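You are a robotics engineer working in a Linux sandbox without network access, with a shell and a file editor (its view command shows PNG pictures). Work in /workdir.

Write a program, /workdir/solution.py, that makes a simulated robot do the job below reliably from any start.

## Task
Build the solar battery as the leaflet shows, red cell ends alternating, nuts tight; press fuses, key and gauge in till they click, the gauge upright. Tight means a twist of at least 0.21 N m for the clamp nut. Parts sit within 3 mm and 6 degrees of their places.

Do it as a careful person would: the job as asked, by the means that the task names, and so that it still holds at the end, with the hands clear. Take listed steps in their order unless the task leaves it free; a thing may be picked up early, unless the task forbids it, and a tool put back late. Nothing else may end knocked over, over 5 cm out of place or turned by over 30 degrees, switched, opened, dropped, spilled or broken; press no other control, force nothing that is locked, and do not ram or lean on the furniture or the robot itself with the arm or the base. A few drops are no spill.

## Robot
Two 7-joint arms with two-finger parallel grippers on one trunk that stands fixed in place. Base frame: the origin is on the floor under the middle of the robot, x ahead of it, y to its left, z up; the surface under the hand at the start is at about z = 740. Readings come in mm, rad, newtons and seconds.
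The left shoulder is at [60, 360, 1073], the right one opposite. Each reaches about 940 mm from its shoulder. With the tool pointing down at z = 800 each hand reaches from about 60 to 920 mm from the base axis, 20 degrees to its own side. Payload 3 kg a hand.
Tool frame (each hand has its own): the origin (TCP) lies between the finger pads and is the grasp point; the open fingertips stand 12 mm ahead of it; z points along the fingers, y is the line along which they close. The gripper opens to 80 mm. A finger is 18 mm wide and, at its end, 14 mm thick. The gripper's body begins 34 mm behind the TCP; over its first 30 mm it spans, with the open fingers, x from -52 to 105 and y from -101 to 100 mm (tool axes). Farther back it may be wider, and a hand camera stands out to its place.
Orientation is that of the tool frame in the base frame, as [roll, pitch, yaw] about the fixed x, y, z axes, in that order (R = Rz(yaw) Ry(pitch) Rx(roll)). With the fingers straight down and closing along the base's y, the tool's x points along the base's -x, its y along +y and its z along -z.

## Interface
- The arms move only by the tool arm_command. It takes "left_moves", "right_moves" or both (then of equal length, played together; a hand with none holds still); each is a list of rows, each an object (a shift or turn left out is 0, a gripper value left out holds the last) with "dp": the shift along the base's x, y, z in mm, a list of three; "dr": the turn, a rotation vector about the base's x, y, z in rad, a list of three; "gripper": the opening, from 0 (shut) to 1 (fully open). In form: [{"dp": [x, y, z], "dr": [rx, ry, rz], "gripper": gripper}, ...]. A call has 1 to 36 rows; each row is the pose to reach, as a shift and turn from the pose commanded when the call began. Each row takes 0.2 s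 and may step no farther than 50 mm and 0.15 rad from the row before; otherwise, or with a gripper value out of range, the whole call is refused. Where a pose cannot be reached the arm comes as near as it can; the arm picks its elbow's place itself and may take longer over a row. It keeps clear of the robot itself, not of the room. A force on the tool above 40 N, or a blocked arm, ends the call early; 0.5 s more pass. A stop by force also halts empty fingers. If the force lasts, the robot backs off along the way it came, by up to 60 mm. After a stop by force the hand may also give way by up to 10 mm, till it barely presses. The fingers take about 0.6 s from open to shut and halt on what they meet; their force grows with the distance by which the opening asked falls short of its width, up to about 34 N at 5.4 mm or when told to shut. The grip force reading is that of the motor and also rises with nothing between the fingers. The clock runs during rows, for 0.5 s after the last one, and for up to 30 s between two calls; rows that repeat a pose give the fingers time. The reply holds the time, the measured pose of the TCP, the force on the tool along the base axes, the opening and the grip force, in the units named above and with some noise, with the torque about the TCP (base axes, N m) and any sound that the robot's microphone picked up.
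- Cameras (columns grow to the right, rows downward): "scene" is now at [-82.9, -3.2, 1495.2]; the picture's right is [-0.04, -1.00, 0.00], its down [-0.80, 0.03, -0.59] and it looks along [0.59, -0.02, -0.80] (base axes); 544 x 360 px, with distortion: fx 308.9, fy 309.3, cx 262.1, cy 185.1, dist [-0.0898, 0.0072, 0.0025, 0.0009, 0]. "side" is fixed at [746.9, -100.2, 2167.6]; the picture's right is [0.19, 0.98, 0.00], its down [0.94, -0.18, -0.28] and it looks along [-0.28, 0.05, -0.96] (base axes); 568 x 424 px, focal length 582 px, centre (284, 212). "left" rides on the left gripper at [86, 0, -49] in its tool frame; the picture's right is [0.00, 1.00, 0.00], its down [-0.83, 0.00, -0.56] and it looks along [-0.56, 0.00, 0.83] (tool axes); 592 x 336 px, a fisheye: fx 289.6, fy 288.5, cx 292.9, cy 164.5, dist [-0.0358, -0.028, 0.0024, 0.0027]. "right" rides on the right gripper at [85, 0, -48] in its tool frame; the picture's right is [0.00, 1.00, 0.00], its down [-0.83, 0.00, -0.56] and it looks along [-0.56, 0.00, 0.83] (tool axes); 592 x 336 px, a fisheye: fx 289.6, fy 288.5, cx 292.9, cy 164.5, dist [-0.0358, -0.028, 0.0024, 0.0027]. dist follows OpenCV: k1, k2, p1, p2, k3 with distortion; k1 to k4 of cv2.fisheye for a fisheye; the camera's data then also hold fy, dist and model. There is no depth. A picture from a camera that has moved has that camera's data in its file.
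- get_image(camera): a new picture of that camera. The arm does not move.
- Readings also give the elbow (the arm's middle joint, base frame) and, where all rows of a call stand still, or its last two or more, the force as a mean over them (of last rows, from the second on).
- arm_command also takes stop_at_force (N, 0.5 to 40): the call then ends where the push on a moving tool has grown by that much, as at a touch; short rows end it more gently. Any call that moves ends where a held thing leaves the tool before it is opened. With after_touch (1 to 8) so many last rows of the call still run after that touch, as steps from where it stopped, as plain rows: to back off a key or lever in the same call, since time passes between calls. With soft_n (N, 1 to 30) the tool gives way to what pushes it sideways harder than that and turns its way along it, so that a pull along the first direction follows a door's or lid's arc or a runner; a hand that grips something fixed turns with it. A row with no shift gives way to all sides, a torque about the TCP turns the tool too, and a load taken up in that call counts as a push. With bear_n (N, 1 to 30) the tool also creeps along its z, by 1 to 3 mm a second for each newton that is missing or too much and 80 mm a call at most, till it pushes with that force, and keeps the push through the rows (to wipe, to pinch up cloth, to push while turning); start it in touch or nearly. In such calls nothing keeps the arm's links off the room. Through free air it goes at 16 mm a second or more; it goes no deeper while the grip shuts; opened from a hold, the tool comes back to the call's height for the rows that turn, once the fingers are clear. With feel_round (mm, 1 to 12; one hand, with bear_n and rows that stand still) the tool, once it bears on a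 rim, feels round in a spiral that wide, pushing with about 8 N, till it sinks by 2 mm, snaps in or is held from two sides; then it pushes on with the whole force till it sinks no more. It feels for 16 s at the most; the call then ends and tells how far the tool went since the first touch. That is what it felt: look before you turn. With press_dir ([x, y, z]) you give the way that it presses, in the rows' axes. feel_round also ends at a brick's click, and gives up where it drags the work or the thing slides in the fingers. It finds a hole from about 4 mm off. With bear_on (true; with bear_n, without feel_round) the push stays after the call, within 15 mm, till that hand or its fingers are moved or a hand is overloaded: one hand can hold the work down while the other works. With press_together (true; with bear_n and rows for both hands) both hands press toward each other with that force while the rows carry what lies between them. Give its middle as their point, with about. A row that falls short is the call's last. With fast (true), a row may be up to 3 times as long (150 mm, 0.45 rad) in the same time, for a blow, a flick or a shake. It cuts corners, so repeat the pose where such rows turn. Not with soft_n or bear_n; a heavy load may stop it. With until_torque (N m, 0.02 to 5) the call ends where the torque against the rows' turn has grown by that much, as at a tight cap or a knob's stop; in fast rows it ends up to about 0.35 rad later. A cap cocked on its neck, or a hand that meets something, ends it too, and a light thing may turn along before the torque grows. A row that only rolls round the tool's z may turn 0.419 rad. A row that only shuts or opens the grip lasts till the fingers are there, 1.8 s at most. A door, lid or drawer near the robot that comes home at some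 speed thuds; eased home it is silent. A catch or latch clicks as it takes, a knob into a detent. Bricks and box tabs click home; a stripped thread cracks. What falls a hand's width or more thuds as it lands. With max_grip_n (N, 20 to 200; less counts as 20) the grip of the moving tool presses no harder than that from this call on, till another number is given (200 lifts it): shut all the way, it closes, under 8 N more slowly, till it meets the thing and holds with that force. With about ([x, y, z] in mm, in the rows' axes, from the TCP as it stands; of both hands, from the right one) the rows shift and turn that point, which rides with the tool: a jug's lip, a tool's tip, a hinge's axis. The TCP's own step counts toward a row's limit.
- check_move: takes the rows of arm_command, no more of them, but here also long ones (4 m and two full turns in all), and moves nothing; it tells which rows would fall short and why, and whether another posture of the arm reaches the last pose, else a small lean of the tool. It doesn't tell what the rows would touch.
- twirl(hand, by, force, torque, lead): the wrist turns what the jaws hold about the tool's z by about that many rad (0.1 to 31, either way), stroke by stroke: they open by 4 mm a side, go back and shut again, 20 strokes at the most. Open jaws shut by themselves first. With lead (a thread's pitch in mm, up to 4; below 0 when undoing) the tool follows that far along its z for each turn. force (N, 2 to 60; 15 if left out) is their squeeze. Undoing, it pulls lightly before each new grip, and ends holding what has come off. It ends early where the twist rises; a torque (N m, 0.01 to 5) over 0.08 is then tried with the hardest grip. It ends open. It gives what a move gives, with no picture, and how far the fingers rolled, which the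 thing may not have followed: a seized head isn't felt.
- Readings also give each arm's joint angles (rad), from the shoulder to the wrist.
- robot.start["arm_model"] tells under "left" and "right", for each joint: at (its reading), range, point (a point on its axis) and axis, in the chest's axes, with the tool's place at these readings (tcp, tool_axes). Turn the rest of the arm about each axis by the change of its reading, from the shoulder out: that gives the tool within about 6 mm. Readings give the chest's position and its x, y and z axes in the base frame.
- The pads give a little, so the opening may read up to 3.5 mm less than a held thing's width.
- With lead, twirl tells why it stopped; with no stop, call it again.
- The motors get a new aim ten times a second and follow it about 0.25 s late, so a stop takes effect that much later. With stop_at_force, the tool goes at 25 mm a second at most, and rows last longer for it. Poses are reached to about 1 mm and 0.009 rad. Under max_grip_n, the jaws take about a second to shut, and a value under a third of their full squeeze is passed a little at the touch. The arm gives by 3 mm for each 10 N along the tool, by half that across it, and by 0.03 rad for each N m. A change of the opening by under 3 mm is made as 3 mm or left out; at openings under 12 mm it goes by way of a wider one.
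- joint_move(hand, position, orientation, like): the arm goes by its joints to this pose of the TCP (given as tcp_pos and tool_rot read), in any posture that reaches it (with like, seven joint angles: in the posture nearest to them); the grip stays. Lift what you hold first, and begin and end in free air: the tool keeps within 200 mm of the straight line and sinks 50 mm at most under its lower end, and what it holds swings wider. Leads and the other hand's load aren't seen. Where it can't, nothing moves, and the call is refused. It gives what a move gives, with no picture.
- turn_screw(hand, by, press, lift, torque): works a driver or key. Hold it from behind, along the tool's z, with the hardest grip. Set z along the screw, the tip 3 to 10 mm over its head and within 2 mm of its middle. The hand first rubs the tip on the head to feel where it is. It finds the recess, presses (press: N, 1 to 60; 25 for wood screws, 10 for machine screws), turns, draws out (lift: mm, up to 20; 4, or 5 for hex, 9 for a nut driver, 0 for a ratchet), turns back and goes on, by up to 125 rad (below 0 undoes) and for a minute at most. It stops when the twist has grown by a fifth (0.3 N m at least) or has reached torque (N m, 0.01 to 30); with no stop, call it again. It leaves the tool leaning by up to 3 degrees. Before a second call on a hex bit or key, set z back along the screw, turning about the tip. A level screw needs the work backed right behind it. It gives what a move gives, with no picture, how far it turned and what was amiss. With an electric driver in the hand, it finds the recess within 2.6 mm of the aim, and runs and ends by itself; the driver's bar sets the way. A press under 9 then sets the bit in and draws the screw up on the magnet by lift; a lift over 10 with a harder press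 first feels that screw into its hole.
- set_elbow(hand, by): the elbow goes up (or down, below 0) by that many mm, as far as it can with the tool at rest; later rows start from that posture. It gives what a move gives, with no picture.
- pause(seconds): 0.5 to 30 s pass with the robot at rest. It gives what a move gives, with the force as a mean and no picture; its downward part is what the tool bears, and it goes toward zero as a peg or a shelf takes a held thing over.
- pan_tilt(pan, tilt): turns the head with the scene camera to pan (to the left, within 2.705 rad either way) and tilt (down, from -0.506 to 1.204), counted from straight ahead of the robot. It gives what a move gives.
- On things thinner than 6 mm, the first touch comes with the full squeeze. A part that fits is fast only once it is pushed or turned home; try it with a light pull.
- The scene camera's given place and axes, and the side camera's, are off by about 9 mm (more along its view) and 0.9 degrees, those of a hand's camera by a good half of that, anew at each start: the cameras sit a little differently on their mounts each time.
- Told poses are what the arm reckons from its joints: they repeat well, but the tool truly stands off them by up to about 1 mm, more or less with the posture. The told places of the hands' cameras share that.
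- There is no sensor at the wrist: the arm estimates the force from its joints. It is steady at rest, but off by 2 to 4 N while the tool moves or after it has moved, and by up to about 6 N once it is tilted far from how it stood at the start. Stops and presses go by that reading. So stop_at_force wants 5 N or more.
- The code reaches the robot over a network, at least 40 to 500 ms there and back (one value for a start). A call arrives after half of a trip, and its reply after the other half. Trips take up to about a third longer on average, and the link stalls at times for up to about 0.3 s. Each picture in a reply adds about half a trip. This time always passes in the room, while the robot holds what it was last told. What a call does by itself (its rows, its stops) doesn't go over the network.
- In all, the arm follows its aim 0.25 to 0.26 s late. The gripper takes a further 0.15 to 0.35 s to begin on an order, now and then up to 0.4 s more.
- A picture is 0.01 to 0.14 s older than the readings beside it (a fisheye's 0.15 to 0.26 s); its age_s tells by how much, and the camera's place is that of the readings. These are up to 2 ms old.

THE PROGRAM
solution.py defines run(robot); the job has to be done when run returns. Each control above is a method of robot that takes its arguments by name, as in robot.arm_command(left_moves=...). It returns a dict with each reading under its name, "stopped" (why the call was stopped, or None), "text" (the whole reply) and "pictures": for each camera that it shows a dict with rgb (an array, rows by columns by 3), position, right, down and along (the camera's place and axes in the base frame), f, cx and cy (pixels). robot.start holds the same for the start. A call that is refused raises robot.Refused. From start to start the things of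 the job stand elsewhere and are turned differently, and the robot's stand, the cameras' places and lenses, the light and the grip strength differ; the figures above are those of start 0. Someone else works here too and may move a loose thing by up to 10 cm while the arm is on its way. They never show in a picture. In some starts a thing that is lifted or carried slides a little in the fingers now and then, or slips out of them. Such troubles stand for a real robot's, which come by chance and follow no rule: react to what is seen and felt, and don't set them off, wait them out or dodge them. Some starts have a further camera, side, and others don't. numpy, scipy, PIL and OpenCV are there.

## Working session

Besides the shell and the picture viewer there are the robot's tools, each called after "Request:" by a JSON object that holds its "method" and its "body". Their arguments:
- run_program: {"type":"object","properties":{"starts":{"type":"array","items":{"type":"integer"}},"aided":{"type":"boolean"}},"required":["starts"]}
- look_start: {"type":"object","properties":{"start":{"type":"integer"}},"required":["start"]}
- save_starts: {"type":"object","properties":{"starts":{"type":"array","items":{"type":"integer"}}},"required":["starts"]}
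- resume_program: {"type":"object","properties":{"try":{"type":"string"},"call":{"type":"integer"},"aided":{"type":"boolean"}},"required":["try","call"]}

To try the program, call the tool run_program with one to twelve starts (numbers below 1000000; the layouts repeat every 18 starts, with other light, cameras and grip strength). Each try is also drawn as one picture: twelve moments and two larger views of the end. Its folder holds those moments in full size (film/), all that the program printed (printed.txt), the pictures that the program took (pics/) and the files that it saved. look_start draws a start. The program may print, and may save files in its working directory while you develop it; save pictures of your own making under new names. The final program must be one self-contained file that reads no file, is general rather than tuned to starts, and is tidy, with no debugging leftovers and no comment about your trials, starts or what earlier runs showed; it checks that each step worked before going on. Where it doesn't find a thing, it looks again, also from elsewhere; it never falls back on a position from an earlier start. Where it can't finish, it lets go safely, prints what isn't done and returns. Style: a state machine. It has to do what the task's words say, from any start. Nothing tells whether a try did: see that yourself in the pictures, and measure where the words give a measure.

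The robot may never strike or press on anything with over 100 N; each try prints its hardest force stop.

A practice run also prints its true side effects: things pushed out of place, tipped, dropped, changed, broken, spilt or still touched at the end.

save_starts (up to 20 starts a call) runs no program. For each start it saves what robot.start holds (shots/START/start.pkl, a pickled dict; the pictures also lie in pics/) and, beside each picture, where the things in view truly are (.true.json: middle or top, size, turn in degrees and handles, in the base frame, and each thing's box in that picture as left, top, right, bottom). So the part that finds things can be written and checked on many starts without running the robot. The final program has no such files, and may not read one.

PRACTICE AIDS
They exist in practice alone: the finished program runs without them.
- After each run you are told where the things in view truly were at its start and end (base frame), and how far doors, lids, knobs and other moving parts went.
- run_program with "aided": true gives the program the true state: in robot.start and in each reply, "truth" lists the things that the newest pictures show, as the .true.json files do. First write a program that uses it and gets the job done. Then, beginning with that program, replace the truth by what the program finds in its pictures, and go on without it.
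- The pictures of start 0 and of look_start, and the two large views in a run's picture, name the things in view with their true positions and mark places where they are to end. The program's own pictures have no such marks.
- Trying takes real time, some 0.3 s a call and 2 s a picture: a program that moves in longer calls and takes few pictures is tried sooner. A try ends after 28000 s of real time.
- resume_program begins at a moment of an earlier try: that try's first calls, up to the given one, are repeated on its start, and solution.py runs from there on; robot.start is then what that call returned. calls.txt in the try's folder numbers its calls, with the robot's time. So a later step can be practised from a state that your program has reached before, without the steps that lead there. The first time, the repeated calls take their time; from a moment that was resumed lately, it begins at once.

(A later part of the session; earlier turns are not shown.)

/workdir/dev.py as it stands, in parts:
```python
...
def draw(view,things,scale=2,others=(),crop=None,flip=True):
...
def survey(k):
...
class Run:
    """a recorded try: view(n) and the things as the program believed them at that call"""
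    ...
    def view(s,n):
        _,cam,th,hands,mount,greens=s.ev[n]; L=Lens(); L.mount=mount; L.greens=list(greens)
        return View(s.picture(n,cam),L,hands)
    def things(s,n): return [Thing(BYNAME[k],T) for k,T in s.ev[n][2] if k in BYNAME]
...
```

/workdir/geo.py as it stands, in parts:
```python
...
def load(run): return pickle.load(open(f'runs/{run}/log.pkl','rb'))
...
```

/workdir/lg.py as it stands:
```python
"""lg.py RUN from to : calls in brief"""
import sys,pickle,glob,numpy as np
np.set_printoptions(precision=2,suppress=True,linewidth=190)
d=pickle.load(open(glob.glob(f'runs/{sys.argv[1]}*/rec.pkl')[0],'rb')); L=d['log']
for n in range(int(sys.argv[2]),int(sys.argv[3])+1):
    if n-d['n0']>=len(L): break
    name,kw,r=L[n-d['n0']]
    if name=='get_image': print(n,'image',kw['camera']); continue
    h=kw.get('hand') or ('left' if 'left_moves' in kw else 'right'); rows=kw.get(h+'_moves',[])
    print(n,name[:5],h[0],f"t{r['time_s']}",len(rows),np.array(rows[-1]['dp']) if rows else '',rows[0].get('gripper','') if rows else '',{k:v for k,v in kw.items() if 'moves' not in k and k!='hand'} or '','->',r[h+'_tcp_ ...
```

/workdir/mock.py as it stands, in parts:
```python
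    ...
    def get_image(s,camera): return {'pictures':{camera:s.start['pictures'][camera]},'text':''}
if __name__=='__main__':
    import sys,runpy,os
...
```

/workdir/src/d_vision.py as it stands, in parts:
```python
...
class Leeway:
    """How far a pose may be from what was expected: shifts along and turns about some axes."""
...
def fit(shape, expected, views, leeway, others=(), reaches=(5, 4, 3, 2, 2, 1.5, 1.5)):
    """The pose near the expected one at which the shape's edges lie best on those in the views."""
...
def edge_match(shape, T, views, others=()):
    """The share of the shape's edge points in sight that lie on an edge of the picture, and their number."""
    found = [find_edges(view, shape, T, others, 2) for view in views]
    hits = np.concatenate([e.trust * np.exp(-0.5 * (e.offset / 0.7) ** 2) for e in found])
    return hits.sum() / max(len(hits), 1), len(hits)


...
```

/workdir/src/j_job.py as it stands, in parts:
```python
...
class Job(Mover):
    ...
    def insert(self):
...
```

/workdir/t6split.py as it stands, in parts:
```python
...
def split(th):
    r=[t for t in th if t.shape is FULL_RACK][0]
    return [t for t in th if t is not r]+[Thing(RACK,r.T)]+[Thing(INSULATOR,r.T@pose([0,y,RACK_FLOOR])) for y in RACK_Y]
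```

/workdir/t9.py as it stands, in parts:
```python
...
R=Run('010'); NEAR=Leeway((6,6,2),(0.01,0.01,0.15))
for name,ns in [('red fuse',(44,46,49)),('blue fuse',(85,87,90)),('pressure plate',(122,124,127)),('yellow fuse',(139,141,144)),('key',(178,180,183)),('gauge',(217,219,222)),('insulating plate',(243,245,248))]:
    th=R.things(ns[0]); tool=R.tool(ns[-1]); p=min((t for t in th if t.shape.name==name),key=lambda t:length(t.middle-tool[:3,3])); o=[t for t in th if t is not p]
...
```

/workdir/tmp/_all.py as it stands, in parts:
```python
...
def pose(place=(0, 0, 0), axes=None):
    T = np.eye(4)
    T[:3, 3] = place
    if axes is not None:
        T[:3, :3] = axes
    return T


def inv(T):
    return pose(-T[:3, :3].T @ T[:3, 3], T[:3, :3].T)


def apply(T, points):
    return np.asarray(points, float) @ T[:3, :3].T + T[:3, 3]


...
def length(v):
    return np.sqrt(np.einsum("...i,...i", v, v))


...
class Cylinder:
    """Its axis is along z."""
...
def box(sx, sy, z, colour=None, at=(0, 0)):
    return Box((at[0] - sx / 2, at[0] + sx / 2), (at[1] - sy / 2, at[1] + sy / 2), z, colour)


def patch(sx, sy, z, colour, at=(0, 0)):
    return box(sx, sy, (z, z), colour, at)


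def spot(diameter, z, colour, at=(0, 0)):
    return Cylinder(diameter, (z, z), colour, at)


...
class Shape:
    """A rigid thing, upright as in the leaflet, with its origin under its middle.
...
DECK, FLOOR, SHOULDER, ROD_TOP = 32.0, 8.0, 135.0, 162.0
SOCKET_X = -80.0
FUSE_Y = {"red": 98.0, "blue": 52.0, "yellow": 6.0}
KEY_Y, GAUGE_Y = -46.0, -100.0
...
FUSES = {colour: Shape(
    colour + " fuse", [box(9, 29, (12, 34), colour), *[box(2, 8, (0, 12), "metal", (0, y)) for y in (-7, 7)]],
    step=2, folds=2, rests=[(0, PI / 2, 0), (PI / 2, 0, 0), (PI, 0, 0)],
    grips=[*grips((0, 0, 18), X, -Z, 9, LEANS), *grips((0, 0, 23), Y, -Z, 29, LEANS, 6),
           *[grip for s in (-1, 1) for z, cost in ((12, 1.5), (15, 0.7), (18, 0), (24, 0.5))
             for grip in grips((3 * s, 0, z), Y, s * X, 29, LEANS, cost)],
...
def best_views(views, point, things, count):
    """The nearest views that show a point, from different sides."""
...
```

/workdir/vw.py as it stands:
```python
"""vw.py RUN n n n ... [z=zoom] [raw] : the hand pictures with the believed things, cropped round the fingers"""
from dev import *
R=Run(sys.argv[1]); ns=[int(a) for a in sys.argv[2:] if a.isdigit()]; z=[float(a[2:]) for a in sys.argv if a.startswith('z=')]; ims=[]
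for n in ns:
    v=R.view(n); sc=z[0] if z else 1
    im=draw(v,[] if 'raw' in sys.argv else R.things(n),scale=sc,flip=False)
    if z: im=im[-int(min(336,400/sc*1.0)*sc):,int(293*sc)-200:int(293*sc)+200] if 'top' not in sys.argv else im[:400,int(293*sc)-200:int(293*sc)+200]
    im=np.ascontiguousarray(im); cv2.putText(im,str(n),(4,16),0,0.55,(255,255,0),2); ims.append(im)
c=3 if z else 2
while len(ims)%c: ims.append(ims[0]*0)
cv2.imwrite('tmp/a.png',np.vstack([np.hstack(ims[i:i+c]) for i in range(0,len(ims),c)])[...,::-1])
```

```bash
cd /workdir && export OMP_NUM_THREADS=1 OPENBLAS_NUM_THREADS=1; cut -c1-170 runs/011_start0/printed.txt | sed 's/the force on the tool changed.*//' | head -130; python3 lg.py 011 505 513; python3 vw.py 011 507 509 512 z=2
```

```text
@240 insulating plate at [417. 275. 782.] right w58 p[ 0. -0. 69.] z[-0.    0.15 -0.99] to [520.  44. 748.] yaw 1.6 cpu 2
    sight 247 [ 0.56 -0.28 -0.25] [ 0.  -0.1  0.2] 0.68
    sight 249 [-0.24 -0.13  0.13] [-0.1  0.   0.3] 0.87
    sight 252 [-0.01 -0.11  0.13] [-0.1  0.   0.2] 0.84
    in hand 255 [-0.35 -0.47 -0.02] [ 0.  0. -0.] w 57.6 0.79
    over [ 0.27  0.68 35.66] [-0.16  0.02 -0.23]
      [262] arm_command: stopped in row 20 (right hand): 
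    sunk [-0.13  0.08  0.16] [-0.2  0.6  2.2]
    check [-0.26  0.41 -0.56 -0.01  0.    0.01] 0.87
@266 insulating plate at [415. 230. 782.] left w58 p[-0.  1. 71.] z[ 0.   -0.43 -0.9 ] to [520.  -0. 748.] yaw -1.6 cpu 3
    sight 269 [ 0.03  0.32 -1.29] [0.1 0.1 0.1] 0.74
    sight 271 [-0.18  0.15  0.35] [0.2 0.  0.1] 0.7
    sight 274 [-0.19  0.04  0.62] [ 0.4  0.  -0.1] 0.64
    in hand 277 [ 0.12 -0.29  0.  ] [-0.  0.  0.] w 57.6 0.84
    over [-0.18  0.4  35.89] [-0.43 -0.2   0.08]
      [285] arm_command: stopped in row 21 (left hand): 
    sunk [-0.08 -0.4   0.19] [-0.1  0.1 -0.4]
    check [-0.17  0.11 -1.43  0.01 -0.   -0.  ] 0.86
@289 insulating plate at [413. 185. 782.] left w8 p[ 0.  0. 69.] z[-0.15  0.   -0.99] to [300. -60. 740.] yaw -1.6 cpu 5
    sight 291 [ 0.39  0.01 -0.17] [ 0.   0.  -0.1] 0.87
    sight 293 [ 0.24  0.11 -0.73] [ 0.  0. -0.] 0.78
    sight 296 [ 0.28 -0.06 -0.37] [-0.2 -0.1 -0.2] 0.72
    in hand 299 [ 0.05  0.1  -0.  ] [-0. -0.  0.] w 7.7 0.73
      [303] arm_command: stopped in row 8 (left hand): 
    sight 306 [ 0.96  1.04 -0.01] [-0.   0.  -0.1] 0.88
@306 insulating plate at [301. -59. 777.] left w58 p[ 0.  0. 69.] z[ 0.   -0.15 -0.99] to [520. -44. 748.] yaw -1.6 cpu 6
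    sight 308 [-1.2   0.06 -1.41] [0.1 0.1 0.3] 0.83
    sight 310 [ 0.08 -0.07  0.17] [-0.1  0.2 -0.4] 0.85
    sight 313 [ 0.21 -0.15  0.23] [ 0.1  0.1 -0.2] 0.64
    in hand 316 [-0.07  0.08 -0.  ] [ 0. -0. -0.] w 57.6 0.6
    over [ 0.19  0.53 35.88] [ 0.12 -0.13  0.18]
      [323] arm_command: stopped in row 20 (left hand): 
    sunk [ 0.09 -0.47 -0.42] [0.8 0.5 1.4]
    check [-0.06 -0.74 -0.46 -0.02  0.   -0.  ] 0.93
@327 cell at [584. 257. 798.] left w52 p[ 0.  0. 96.] z[ 0.  0. -1.] to [520.  66. 748.] yaw -1.6 cpu 7
    sight 329 [ 0.05  0.73 -1.29] [ 0.4 -0.1 -0.5] 0.87
    sight 331 [-0.29  0.2   0.17] [ 0.5 -0.   0.2] 0.75
    sight 334 [-0.05 -0.03  0.05] [0.  0.1 0. ] 0.73
    in hand 337 [-0.32 -0.24 -0.01] [-0. -0.  0.] w 51.8 0.74
    over [ 0.12 -0.26 36.4 ] [-0.23 -0.01 -0.03]
      [344] arm_command: stopped in row 7 (left hand): 
    sunk [ 0.62 -0.66 29.1 ] [-0.4 -0.2 -2.8]
      [345] arm_command: the left tool went since the first touch: [-1.9, -1.6, 0.2]
    felt [-1.68 -2.06 -0.5 ] [2.8 4.4 3.2]
    check [-0.04 -0.53 -1.16 -0.   -0.   -0.  ] 0.82
@350 cell at [319. 202. 798.] right w52 p[ 0.  0. 96.] z[ 0.  0. -1.] to [520.  22. 748.] yaw 1.6 cpu 9
    sight 353 [ 1.44 -0.54 -1.1 ] [ 0.  -0.2  0.5] 0.82
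    sight 355 [ 0.13 -0.    0.16] [-0.1 -0.2 -0.3] 0.81
    sight 358 [0.08 0.04 0.14] [-0.  -0.1 -0.2] 0.73
    in hand 361 [-0.17 -0.01 -0.01] [ 0.  0. -0.] w 51.8 0.74
    over [-0.62 -0.5  36.2 ] [0.17 0.08 0.06]
      [368] arm_command: stopped in row 22 (right hand): 
    sunk [-0.32  1.3  -0.3 ] [-0.9  1.8  0.4]
    check [ 0.4  -0.96 -0.83 -0.02 -0.    0.01] 0.81
@372 cell at [509. 180. 798.] left w52 p[ 0.  0. 96.] z[ 0.  0. -1.] to [520. -22. 748.] yaw -1.6 cpu 10
    sight 377 [ 0.83 -0.15 -1.32] [-0.  -0.2  0.7] 0.83
    sight 379 [ 0.02 -0.03  0.45] [ 0.2  0.2 -0.1] 0.81
    sight 382 [-0.05 -0.04  0.27] [-0.1  0.  -0.4] 0.8
    in hand 385 [-0.04  0.34  0.01] [-0.  -0.1  0. ] w 51.8 0.75
    over [ 0.2   0.63 36.41] [-0.41  0.05 -0.07]
      [392] arm_command: stopped in row 22 (left hand): 
    sunk [-0.   -0.47  0.01] [-0.4 -1.  -0.9]
    check [-0.58  0.14 -1.51  0.02  0.01 -0.01] 0.67
@396 link at [607.  -7. 749.] right w18 p[-0.  0. 18.] z[ 0.15  0.   -0.99] to [540. 260. 740.] yaw 2.4 cpu 11
    sight 399 [ 0.05 -0.61 -1.02] [-0.   0.   0.1] 0.83
    sight 401 [ 0.12 -0.67  0.81] [ 0.  -0.1 -0.1] 0.74
    sight 404 [ 0.06 -0.15  0.22] [-0.  -0.3 -0.2] 0.73
    in hand 407 [-0.34  0.36 -0.01] [ 0.  0. -0.] w 17.3 0.73
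      [412] arm_command: stopped in row 8 (right hand): 
    sight 415 [ 1.06 -0.07 -0.  ] [-0.  -0.  -0.8] 0.78
@415 cell at [403. 362. 798.] right w52 p[ 0.  0. 96.] z[ 0.  0. -1.] to [520. -66. 748.] yaw 1.6 cpu 12
    sight 419 [-0.29  0.36 -0.79] [0.4 0.1 0.1] 0.87
    sight 421 [-0.02 -0.4   0.49] [ 0.1  0.1 -0.1] 0.81
    sight 424 [ 0.12 -0.1   0.36] [0.  0.1 0.2] 0.75
    in hand 427 [-0.15  0.27  0.  ] [-0. -0.  0.] w 51.8 0.78
    over [-0.8  -0.02 35.17] [-0.14 -0.    0.35]
      [434] arm_command: stopped in row 21 (right hand): 
    sunk [-0.1   0.78 -0.13] [-0.5  1.7  1. ]
    check [ 0.35  0.38 -1.08 -0.   -0.   -0.  ] 0.83
@438 link at [541. 260. 749.] left w14 p[ 0.  0. 17.] z[ 0.  0. -1.] to [535.  44. 855.] yaw -1.6 cpu 13
    sight 441 [-0.6   1.24 -0.87] [-0.  -0.1  0.1] 0.82
    sight 443 [0.74 0.36 1.14] [ 0.1 -0.2 -0.1] 0.74
    sight 446 [0.14 0.   0.11] [ 0.1 -0.   0.1] 0.63
    in hand 449 [-0.02  0.09 -0.  ] [-0.  0. -0.] w 14.4 0.52
    over [ 0.41  0.26 13.89] [-0.07  0.24 -0.21]
      [456] arm_command: stopped in row 9 (left hand): 
    sunk [ 0.21 -0.04  2.79] [-0.5  0.7  0.3]
    check [ 0.21  0.83  2.47  0.   -0.03 -0.  ] 0.78
@460 link at [283.  52. 749.] right w14 p[ 0.  0. 17.] z[ 0.  0. -1.] to [505.  -0. 855.] yaw 1.6 cpu 14
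    sight 463 [ 0.62 -0.37  0.26] [-0.   0.1 -0.2] 0.88
    sight 465 [-0.45  0.31 -0.71] [ 0.1 -0.1  0.1] 0.76
    sight 468 [-0.02 -0.2   0.24] [ 0.1 -0.   0.1] 0.71
    in hand 471 [-0.02  0.33  0.  ] [-0.  0.  0.] w 14.4 0.75
    over [ 0.38 -0.18 13.58] [-0.26  0.23 -0.4 ]
      [478] arm_command: stopped in row 10 (right hand): 
    sunk [0.08 0.62 1.78] [-0.2 -0.3  2.2]
    check [ 0.3  -0.14  1.26  0.   -0.03  0.01] 0.77
@482 link at [ 463. -184.  749.] right w14 p[-0.  0. 18.] z[ 0.   -0.15 -0.99] to [536. -44. 855.] yaw 1.6 cpu 15
    sight 486 [-0.25 -1.16 -0.25] [ 0.1 -0.1  2.5] 0.86
    sight 488 [ 0.08 -0.06 -0.07] [-0.1 -0.1 -0.2] 0.83
    sight 491 [-0.11 -0.04 -0.17] [-0.2  0.1 -0.1] 0.77
    in hand 494 [-0.13  0.4  -0.  ] [-0. -0. -0.] w 14.4 0.73
    over [-0.13 -0.04 14.61] [-0.26  0.08  0.19]
      [501] arm_command: stopped in row 9 (right hand): 
    sunk [0.27 0.36 1.01] [-2.  -0.4  3.4]
    check [ 0.42 -0.4   0.29  0.02 -0.03  0.02] 0.78
@505 red terminal at [ 441. -258.  761.] right w12 p[ 0.  0. 30.] z[ 0.  0. -1.] to [505.  66. 855.] yaw 0.0 cpu 17
    sight 507 [ 0.47 -0.01 -0.74] [ 0. -0. -0.] 0.73
    sight 509 [ 0.55 -0.13 -0.94] [-0.1 -0.1 -0. ] 0.74
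    sight 512 [-0.29  0.1   0.82] [-0.1 -0.  -0.1] 0.69
Traceback (most recent call last):
  File "solution.py", line 1836, in run
    job.run(job.choose if d else job.find_case)
    ~~~~~~~^^^^^^^^^^^^^^^^^^^^^^^^^^^^^^^^^^^^
  File "solution.py", line 1569, in run
    state = state()
  File "solution.py", line 1654, in grasp
    arm.held, arm.in_hand = part, self.close_in(arm, part, self.plan.lift_grip, NEAR)
                                  ~~~~~~~~~~~~~^^^^^^^^^^^^^^^^^^^^^^^^^^^^^^^^^^^^^^
  File "solution.py", line 1644, in close_in
    raise Trouble(f"the fingers did not close on the {part.shape.name}")
<run_path>.Trouble: the fingers did not close on the red terminal

calls 513 cpu 17
505 image right
506 arm_c r t799.0 17 [ -95.2  -213.01  -67.82] 0.375  -> [441.1, -257.7, 880.5]  F [0.7, 0.9, 3.8] w 29.3 0.0 
507 image right
508 arm_c r t800.6 3 [  0.26  -0.41 -70.77]   -> [441.4, -258.3, 809.3]  F [0.1, 0.3, 1.2] w 29.3 0.0 
509 image right
510 arm_c r t801.9 2 [ 0.49  0.07 -8.51]   -> [442.5, -258.5, 801.1]  F [-0.3, 0.5, 3.6] w 29.3 0.1 
511 arm_c r t804.3 9 [ -0.61   0.27 -32.31]  {'stop_at_force': 8} -> [441.9, -258.3, 769.2]  F [-1.0, 0.7, 2.7] w 29.3 0.0 
512 image right
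513 arm_c r t806.2 3 [0. 0. 0.] 0.0  -> [441.9, -258.2, 769.1]  F [-0.5, 1.8, 2.1] w 16.1 34.1 
```

View /workdir/runs/011_start0/film.png

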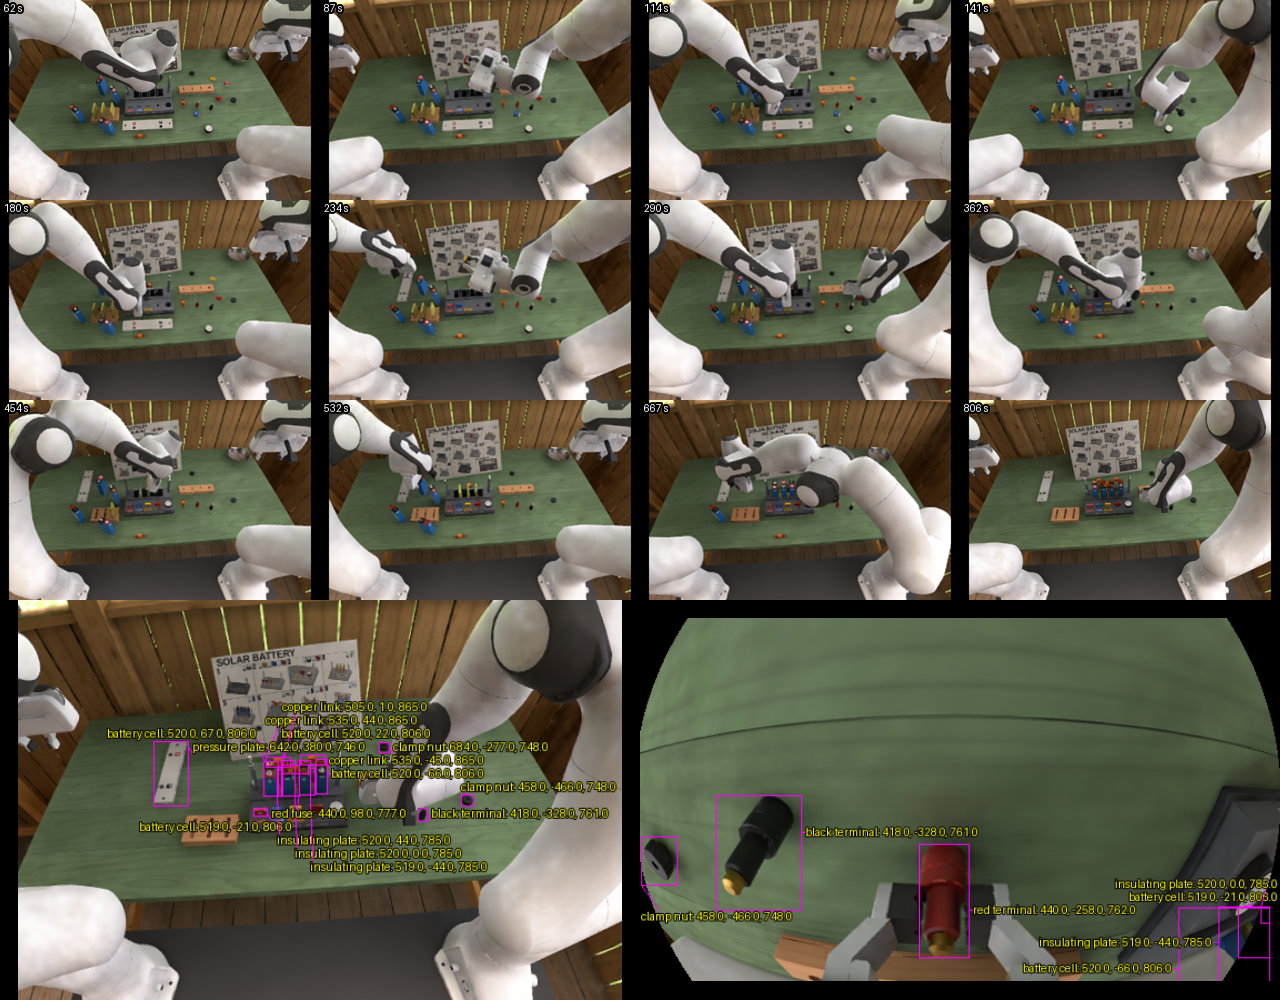

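View /workdir/tmp/a.png

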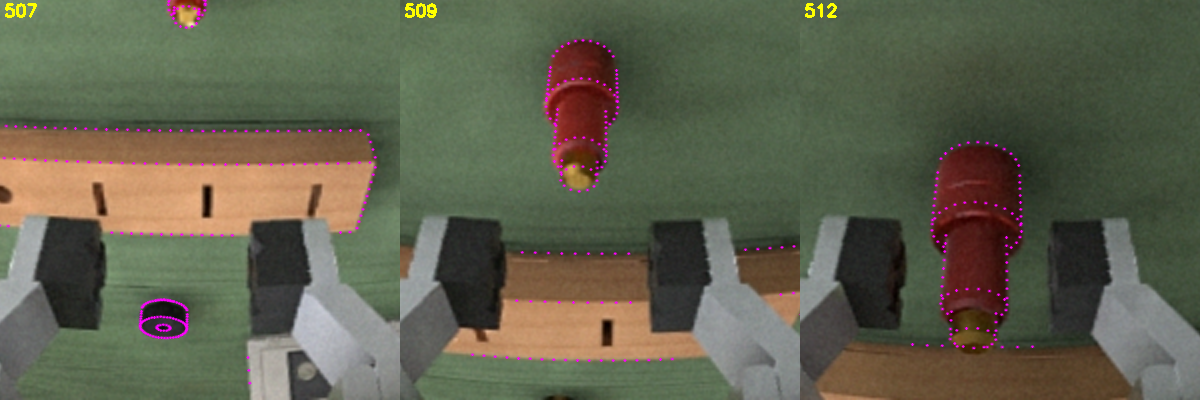

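```bash
cd /workdir && cat shots/0/pics/*scene.true.json | python3 -c "
import json,sys
for t in json.load(sys.stdin)['things']: print({k:v for k,v in t.items() if k not in ('box',)})" | cut -c1-220
```

```text
{'name': 'battery cell', 'centre': [319.0, 203.0, 798.0], 'size': [27.0, 52.0, 117.0], 'yaw': -23.0, 'tilt': 0, 'foot_top_z': [740.0, 857.0]}
{'name': 'battery cell', 'centre': [402.0, 362.0, 798.0], 'size': [27.0, 52.0, 117.0], 'yaw': 139.0, 'tilt': 0, 'foot_top_z': [740.0, 857.0]}
{'name': 'battery cell', 'centre': [584.0, 258.0, 798.0], 'size': [27.0, 52.0, 117.0], 'yaw': 74.0, 'tilt': 0, 'foot_top_z': [740.0, 857.0]}
{'name': 'battery cell', 'centre': [509.0, 181.0, 798.0], 'size': [27.0, 52.0, 117.0], 'yaw': -58.0, 'tilt': 0, 'foot_top_z': [740.0, 857.0]}
{'name': 'insulating plate', 'centre': [417.0, 275.0, 782.0], 'size': [8.0, 58.0, 75.0], 'yaw': -92.0, 'tilt': 0, 'foot_top_z': [745.0, 820.0]}
{'name': 'copper link', 'centre': [606.0, -7.0, 749.0], 'size': [62.0, 15.0, 19.0], 'yaw': -133.0, 'tilt': 0, 'foot_top_z': [740.0, 759.0]}
{'name': 'insulating plate', 'centre': [415.0, 230.0, 782.0], 'size': [8.0, 58.0, 75.0], 'yaw': -92.0, 'tilt': 0, 'foot_top_z': [745.0, 820.0]}
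{'name': 'copper link', 'centre': [283.0, 52.0, 749.0], 'size': [62.0, 15.0, 19.0], 'yaw': 96.0, 'tilt': 0, 'foot_top_z': [740.0, 759.0]}
{'name': 'insulating plate', 'centre': [413.0, 185.0, 782.0], 'size': [8.0, 58.0, 75.0], 'yaw': -92.0, 'tilt': 0, 'foot_top_z': [745.0, 820.0]}
{'name': 'copper link', 'centre': [462.0, -184.0, 749.0], 'size': [62.0, 15.0, 19.0], 'yaw': -8.0, 'tilt': 0, 'foot_top_z': [740.0, 759.0]}
{'name': 'red terminal', 'centre': [440.0, -258.0, 761.0], 'size': [18.0, 18.0, 43.0], 'yaw': -73.0, 'tilt': 0, 'foot_top_z': [740.0, 783.0]}
{'name': 'black terminal', 'centre': [418.0, -328.0, 761.0], 'size': [18.0, 18.0, 43.0], 'yaw': -132.0, 'tilt': 0, 'foot_top_z': [740.0, 783.0]}
{'name': 'pressure plate', 'centre': [342.0, 13.0, 746.0], 'size': [248.0, 54.0, 12.0], 'yaw': -91.0, 'tilt': 0, 'foot_top_z': [740.0, 752.0]}
{'name': 'clamp nut', 'centre': [458.0, -466.0, 748.0], 'size': [30.0, 30.0, 17.0], 'yaw': 126.0, 'tilt': 0, 'foot_top_z': [740.0, 757.0]}
{'name': 'clamp nut', 'centre': [684.0, -277.0, 748.0], 'size': [30.0, 30.0, 17.0], 'yaw': -178.0, 'tilt': 0, 'foot_top_z': [740.0, 757.0]}
{'name': 'red fuse', 'centre': [583.0, -472.0, 744.0], 'size': [29.0, 9.0, 34.0], 'yaw': 82.0, 'tilt': 90, 'foot_top_z': [740.0, 749.0]}
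```

```bash
cd /workdir && export OMP_NUM_THREADS=1 OPENBLAS_NUM_THREADS=1 && cut -c1-150 runs/010_start0/printed.txt | sed 's/the force on the tool changed.*//' | sed -n '/key at/,/insulating/p' | head -40; cat > crop.py <<'E'
"""crop.py NAME RUN:n ... [z=4] [raw] : crops round the believed thing"""
from dev import *
name=sys.argv[1]; z=[float(a[2:]) for a in sys.argv if a.startswith('z=')] or [4]; ims=[]; Rs={}
for a in sys.argv[2:]:
    if ':' not in a: continue
    r,n=a.split(':'); R=Rs.setdefault(r,Run(r)); v=R.view(int(n))
    t=min((t for t in R.things(int(n)) if t.shape.name==name),key=lambda t:length(t.middle-v.eye))
    t.T=fit(t.shape,t.T,[v],Leeway((1,1,1),(.01,.01,.02)))
    im=draw(v,[] if 'raw' in sys.argv else [t],scale=z[0],crop=(t.middle,200),flip=True); cv2.putText(im,a,(4,16),0,0.55,(255,255,0),2); ims.append(im)
while len(ims)%3: ims.append(ims[0]*0)
cv2.imwrite('tmp/a.png',np.vstack([np.hstack(ims[i:i+3]) for i in range(0,len(ims),3)])[...,::-1])
E
```

```text
@176 key at [ 474. -389.  751.] right w34 p[-8.  0. 23.] z[0.95 0.   0.31] > w10 p[ 0.  0. 33.] z[ 0.  0. -1.] to [440. -46. 756.] yaw -1.6 cpu 7
    sight 178 [ 0.22 -0.64 -1.14] [ 0.   0.1 -0.6] 0.73
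    sight 180 [ 0.5  -0.18 -0.73] [-0.   0.3  0.4] 0.68
    sight 183 [ 0.11  0.04 -0.09] [-0.1  0.2 -0. ] 0.56
    in hand 186 [-0.21 -0.07 -0.01] [-0. -0. -0.] w 33.4 0.62
    sight 191 [-0.82 -0.59 -4.32] [ 1.1  0.1 -0.2] 0.8
    sight 193 [ 1.27 -0.68 -2.37] [-0.5  0.5  0. ] 0.79
    sight 196 [ 0.32 -0.22 -0.52] [-0.1  0.1 -0. ] 0.55
    in hand 200 [0.02 0.06 0.  ] [ 0.3 -0.   0.1] w 8.6 0.56
    over [-0.01 -0.38 20.27] [-0.05  0.1   0.18]
      [208] arm_command: stopped in row 7 (left hand): 
    sunk [-0.21 -0.98 12.47] [ 1.3 -1.7  2.3]
      [209] arm_command: heard: snap
    pressed [-0.51 -1.88 -2.53] [-1.3 -4.4  6.4]
    check [ 0.47 -2.26 -2.57  0.01 -0.03 -0.01] 0.71
@214 gauge at [ 291. -281.  753.] left w38 p[ 0.  0. 28.] z[ 0.  0. -1.] to [ 440. -100.  758.] yaw -2.4 cpu 9
    sight 217 [ 0.4   0.1  -2.15] [0.1 0.1 0. ] 0.71
    sight 219 [0.15 0.12 0.22] [ 0.3  0.1 -0.1] 0.64
    sight 222 [-0.17  0.11  0.15] [0.3 0.2 1.1] 0.47
    in hand 225 [-0.1  -0.08 -0.  ] [-0.  0.  0.] w 36.7 0.44
    over [ 0.31 -0.19 17.11] [-0.02  0.05 -0.2 ]
      [232] arm_command: stopped in row 6 (left hand): 
    sunk [-0.19 -0.89 11.21] [-0.2 -0.3  1.4]
      [233] arm_command: the left tool went since the first touch: [-1.4, -0.3, 0.1] | stopped in row 3 (left hand): it sank and bears again, or is he
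    felt [-2.79 -1.59 -0.39] [-0.2  1.   1.5]
      [235] arm_command: heard: snap
    pressed [-2.59 -1.19 -1.59] [-1.6  2.8  8.3]
    check [-0.56 -0.65 -1.58  0.02 -0.03 -0.  ] 0.76
@240 insulating plate at [417. 275. 782.] right w58 p[ 0. -0. 69.] z[-0.    0.15 -0.99] to [520.  44. 745.] yaw 1.6 cpu 11
```

```bash
cd /workdir && export OMP_NUM_THREADS=1 OPENBLAS_NUM_THREADS=1 && python3 crop.py key 010:180 010:183 010:188 010:193 010:196 010:200 z=4 && cp tmp/a.png tmp/b.png && python3 crop.py gauge 010:217 010:219 010:222 010:225 010:237 010:240 z=3.5
```

```text
Traceback (most recent call last):
  File "/workdir/crop.py", line 6, in <module>
    r,n=a.split(':'); R=Rs.setdefault(r,Run(r)); v=R.view(int(n))
                                                   ~~~~~~^^^^^^^^
  File "/workdir/dev.py", line 68, in view
    _,cam,th,hands,mount,greens=s.ev[n]; L=Lens(); L.mount=mount; L.greens=list(greens)
                                ~~~~^^^
KeyError: 188
```

View /workdir/tmp/b.png

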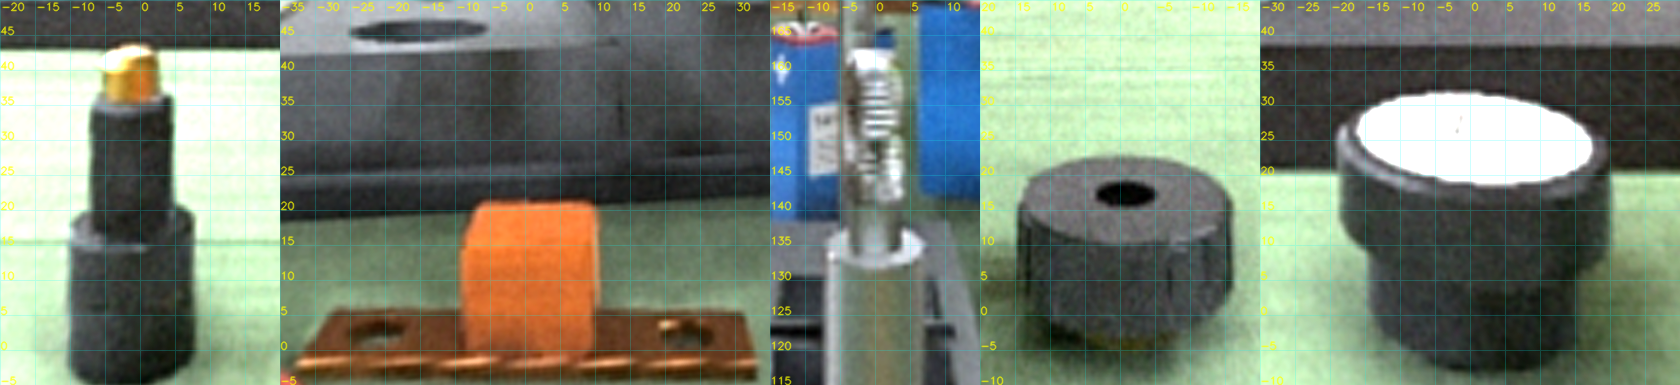

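```bash
cd /workdir && export OMP_NUM_THREADS=1 OPENBLAS_NUM_THREADS=1 && python3 -c "
from dev import *
R=Run('010'); print([n for n in R.ev if 176<n<241])" && python3 crop.py key 010:180 010:183 010:186 010:193 010:196 010:200 z=3
```

```text
[178, 180, 183, 186, 189, 191, 193, 196, 200, 203, 205, 207, 211, 214, 217, 219, 222, 225, 227, 229, 231, 237, 240]
```

View /workdir/tmp/a.png

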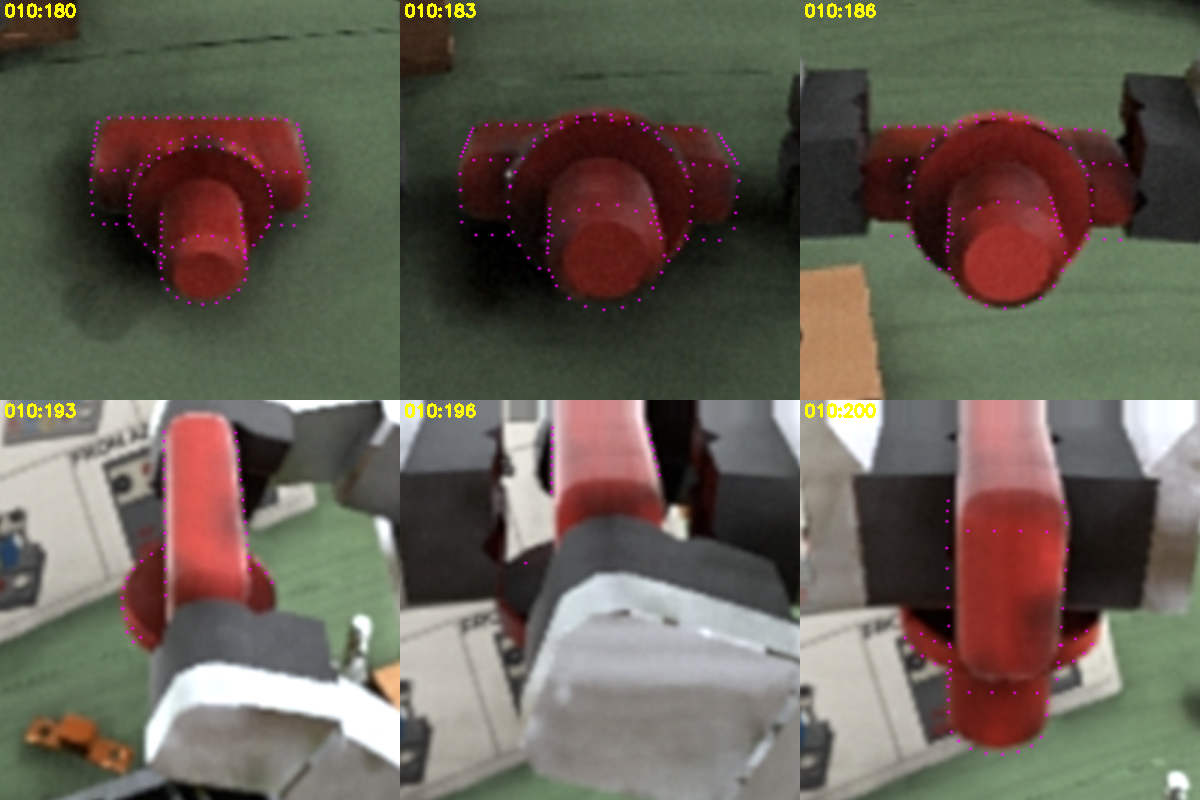

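```bash
cd /workdir && export OMP_NUM_THREADS=1 OPENBLAS_NUM_THREADS=1 && cat > dims.py <<'E'
from dev import *
Rs={}
def group(name,r,ns,idx=None):
    R=Rs.setdefault(r,None) or Run(r); Rs[r]=R; vs=[R.view(n) for n in ns]; th=R.things(ns[-1])
    t=min((t for t in th if t.shape.name==name),key=lambda t:length(t.middle-vs[-1].eye))
    return dict(views=vs,T=t.T,others=[o for o in th if o is not t and length(o.middle-t.middle)<250])
def tune(mk,p,groups,steps=(1,0.5,0.25)):
    def score(p):
        s=mk(**p); tot=0
        for g in groups:
            T=fit(s,g['T'],g['views'],Leeway((3,3,3),(.05,.05,.05)),g['others'],(3,2,1.5)); m,c=edge_match(s,T,g['views'],g['others']); tot+=m; g['Tn']=T
        return tot/len(groups)
    best=score(p); print(best)
    for st in steps:
        for _ in range(2):
            for k in p:
                for d in (st,-st):
                    q=dict(p); q[k]+=d; s=score(q)
                    if s>best+1e-3: best,p=s,q; break
        score(p)
        for g in groups: g['T']=g['Tn']
        print(round(best,3),p)
    for g in groups: print(g['T'][:3,3],g['T'][:3,2])
    return p
if __name__=='__main__':
    if sys.argv[1]=='key':
        G=[group('key','010',[178,180,183]),group('key','010',[186]),group('key','010',[189,191,193]),group('key','010',[200]),group('key','010',[214]),group('key','010',[227,229,237,240])]
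        tune(lambda t,w,a,b,D,c,e,d:Shape('key',[box(t,w,(a,b),'red'),Cylinder(D,(c,e),'red'),Cylinder(d,(0,c),'red')],step=2),dict(t=9,w=34,a=20,b=37,D=22,c=16,e=19,d=12),G)
    if sys.argv[1]=='gauge':
        G=[group('gauge','010',[217,219,222]),group('gauge','010',[225]),group('gauge','010',[240])]
        tune(lambda D,a,b,d,f:Shape('gauge',[Cylinder(D,(a,b),'black'),Cylinder(d,(0,a),'black')],[spot(f,b,'white')]),dict(D=38,a=14,b=26,d=30,f=33),G)
        G=[group('red terminal','011',[507,509,512])]
        tune(lambda D,a,d,b,e,c:Shape('t',[Cylinder(D,(0,a),'red'),Cylinder(d,(a,b),'red'),Cylinder(e,(b,c),'red')],step=2),dict(D=18,a=17.5,d=12,b=35,e=8,c=43),G)
        G=[group('link','011',[463,465,468]),group('link','011',[486,488,491]),group('link','011',[471]),group('link','011',[494]),group('link','011',[441,443,446])]
        tune(lambda x,y,h,w,l,t,o:Shape('t',[box(x,y,(t,h),'orange'),box(w,l,(0,t),'orange')],[spot(o,t,None,(0,q)) for q in(-22,22)],step=2),dict(x=14,y=18,h=19,w=15,l=62,t=3,o=8.2),G)
E
(timeout 500 python3 dims.py key > tmp/k.txt 2>&1 &) ; timeout 500 python3 dims.py gauge; sleep 20; cat tmp/k.txt
```

```text
0.5418869688343237
0.653 {'D': 37, 'a': 14, 'b': 27, 'd': 28, 'f': 33}
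0.683 {'D': 37.0, 'a': 13.5, 'b': 27, 'd': 27.0, 'f': 33}
0.69 {'D': 37.25, 'a': 13.5, 'b': 26.75, 'd': 27.0, 'f': 33}
[ 290.67 -279.74  738.29] [ 0.02 -0.02  1.  ]
[ 292.27 -281.01  847.56] [0. 0. 1.]
[ 437.77 -100.72  754.42] [ 0.   -0.01  1.  ]
0.6327755254976399
0.685 {'D': 18, 'a': 18.5, 'd': 12, 'b': 37, 'e': 8, 'c': 43}
0.721 {'D': 17.5, 'a': 19.0, 'd': 11.5, 'b': 37, 'e': 7.5, 'c': 42.5}
0.721 {'D': 17.5, 'a': 19.0, 'd': 11.5, 'b': 37, 'e': 7.5, 'c': 42.5}
[ 440.69 -258.15  739.64] [-0.03  0.01  1.  ]
0.7255344165662819
0.78 {'x': 15, 'y': 18, 'h': 19, 'w': 15, 'l': 61, 't': 3, 'o': 8.2}
0.796 {'x': 14.5, 'y': 18, 'h': 18.5, 'w': 15, 'l': 61, 't': 3, 'o': 8.2}
0.81 {'x': 14.75, 'y': 18, 'h': 18.75, 'w': 15, 'l': 61, 't': 3, 'o': 7.949999999999999}
[283.74  52.12 739.26] [-0.01 -0.01  1.  ]
[ 462.27 -184.95  739.22] [ 0.   -0.01  1.  ]
[283.6   52.09 848.6 ] [-0.01 -0.01  1.  ]
[ 461.93 -185.29  848.95] [0.02 0.01 1.  ]
[540.59 260.97 739.43] [ 0.01 -0.    1.  ]
0.48787652951361343
0.537 {'t': 10, 'w': 33, 'a': 21, 'b': 37, 'D': 22, 'c': 15, 'e': 19, 'd': 12}
0.612 {'t': 9.5, 'w': 33, 'a': 22.0, 'b': 37.5, 'D': 22.0, 'c': 15, 'e': 18.5, 'd': 12.5}
0.618 {'t': 9.5, 'w': 32.75, 'a': 22.0, 'b': 37.75, 'D': 22.0, 'c': 15, 'e': 18.5, 'd': 12.5}
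[ 457.14 -386.86  755.58] [ 0.92 -0.17 -0.35]
[ 459.4  -387.41  863.69] [ 0.94 -0.16 -0.32]
[ 428.65   -0.71 1048.01] [-0.   -0.01  1.  ]
[ 431.53   -2.43 1044.09] [-0.02 -0.01  1.  ]
[440.28 -45.94 754.53] [ 0.   -0.02  1.  ]
[440.11 -45.07 755.61] [ 0.   -0.03  1.  ]
```

```bash
cd /workdir && export OMP_NUM_THREADS=1 OPENBLAS_NUM_THREADS=1 && cat > tmp/x.py <<'E'
import sys; sys.path.insert(0,'/workdir')
from dev import *
R=Run('010'); ns=[n for n in R.ev]
case=R.things(214)[0]
out=[]
for k in (0,3,5):
    s,V,views,c=survey(k)
    for name,mk,at in [('gauge',lambda d:spot(d,DECK,'black'),(SOCKET_X,GAUGE_Y)),('key',lambda d:spot(d,DECK,'black'),(SOCKET_X,KEY_Y))]:
        res=[]
        for d in (np.arange(27,33,.5) if name=='gauge' else np.arange(11,15,.5)):
            sh=Shape('h',[mk(d)],step=1.5); T0=c.T@pose([*at,0]); vs=best_views(views,apply(T0,[0,0,DECK]),[],6)
            T=fit(sh,T0,vs,Leeway((3,3,.1),(.001,.001,.001)),(),(3,2,1.5,1.5)); res.append((edge_match(sh,T,vs)[0],d,(inv(c.T)@T)[:3,3]))
        print(k,name,max(res,key=lambda r:r[0]))
    for y in FUSE_Y.values():
        sh=Shape('h',[patch(4,23,DECK,'black')],step=1.5); T0=c.T@pose([SOCKET_X,y,0]); vs=best_views(views,apply(T0,[0,0,DECK]),[],6)
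        T=fit(sh,T0,vs,Leeway((3,3,.1),(.001,.001,.001)),(),(3,2,1.5,1.5)); print(y,(inv(c.T)@T)[:3,3])
# fitted key and gauge from many views
R=Run('011'); th=R.things(507)
G=Shape('gauge',[Cylinder(37.5,(14,27),'black'),Cylinder(28,(0,14),'black')],[spot(33,27,'white')])
K=Shape('key',[box(9.5,33,(21,38),'red'),Cylinder(22,(15.5,19),'red'),Cylinder(12,(0,15.5),'red')],step=2)
for name,sh in (('gauge',G),('key',K),('red fuse',FUSES['red']),('blue fuse',FUSES['blue']),('yellow fuse',FUSES['yellow'])):
    t=[t for t in th if t.shape.name==name][0]
    ns=[n for n in R.ev if n<395]; vs=[R.view(n) for n in ns]; vs=best_views(vs,apply(t.T,[0,0,t.shape.high[2]+1]),[],8)
    T=fit(sh,t.T,vs,Leeway((3,3,3),(.01,.01,.01)),[th[0]]); print(name,(inv(th[0].T)@T)[:3,3],edge_match(sh,T,vs,[th[0]]))
E
python3 tmp/x.py
```

```text
0 gauge (np.float64(0.8198753560508241), np.float64(30.5), array([-79.79, -99.92,  -0.03]))
0 key (np.float64(0.8365983597183533), np.float64(12.0), array([-79.97, -45.89,  -0.01]))
98.0 [-80.12  98.51   0.04]
52.0 [-80.19  52.37   0.05]
6.0 [-80.2    6.35   0.02]
3 gauge (np.float64(0.9338093461740969), np.float64(30.5), array([ -79.83, -100.13,   -0.04]))
3 key (np.float64(0.8655927902433098), np.float64(12.0), array([-79.86, -46.2 ,  -0.01]))
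98.0 [-79.74  97.61  -0.02]
52.0 [-79.7   51.78  -0.03]
6.0 [-79.84   5.84  -0.01]
5 gauge (np.float64(0.8913553023346491), np.float64(30.5), array([ -79.88, -100.2 ,   -0.04]))
5 key (np.float64(0.8807939621530458), np.float64(12.0), array([-80.09, -46.15,  -0.01]))
98.0 [-79.99  98.05   0.01]
52.0 [-80.1   51.71  -0.02]
6.0 [-79.98   6.05  -0.02]
gauge [-80.74 -99.1   17.24] (np.float64(0.5773589466238249), 784)
key [-80.45 -46.04  16.34] (np.float64(0.4568230775000693), 816)
red fuse [-80.45  97.94  19.96] (np.float64(0.6296958887892529), 636)
blue fuse [-80.55  52.01  19.74] (np.float64(0.6158150369037426), 590)
yellow fuse [-80.59   6.13  19.35] (np.float64(0.6704667834392157), 500)
```

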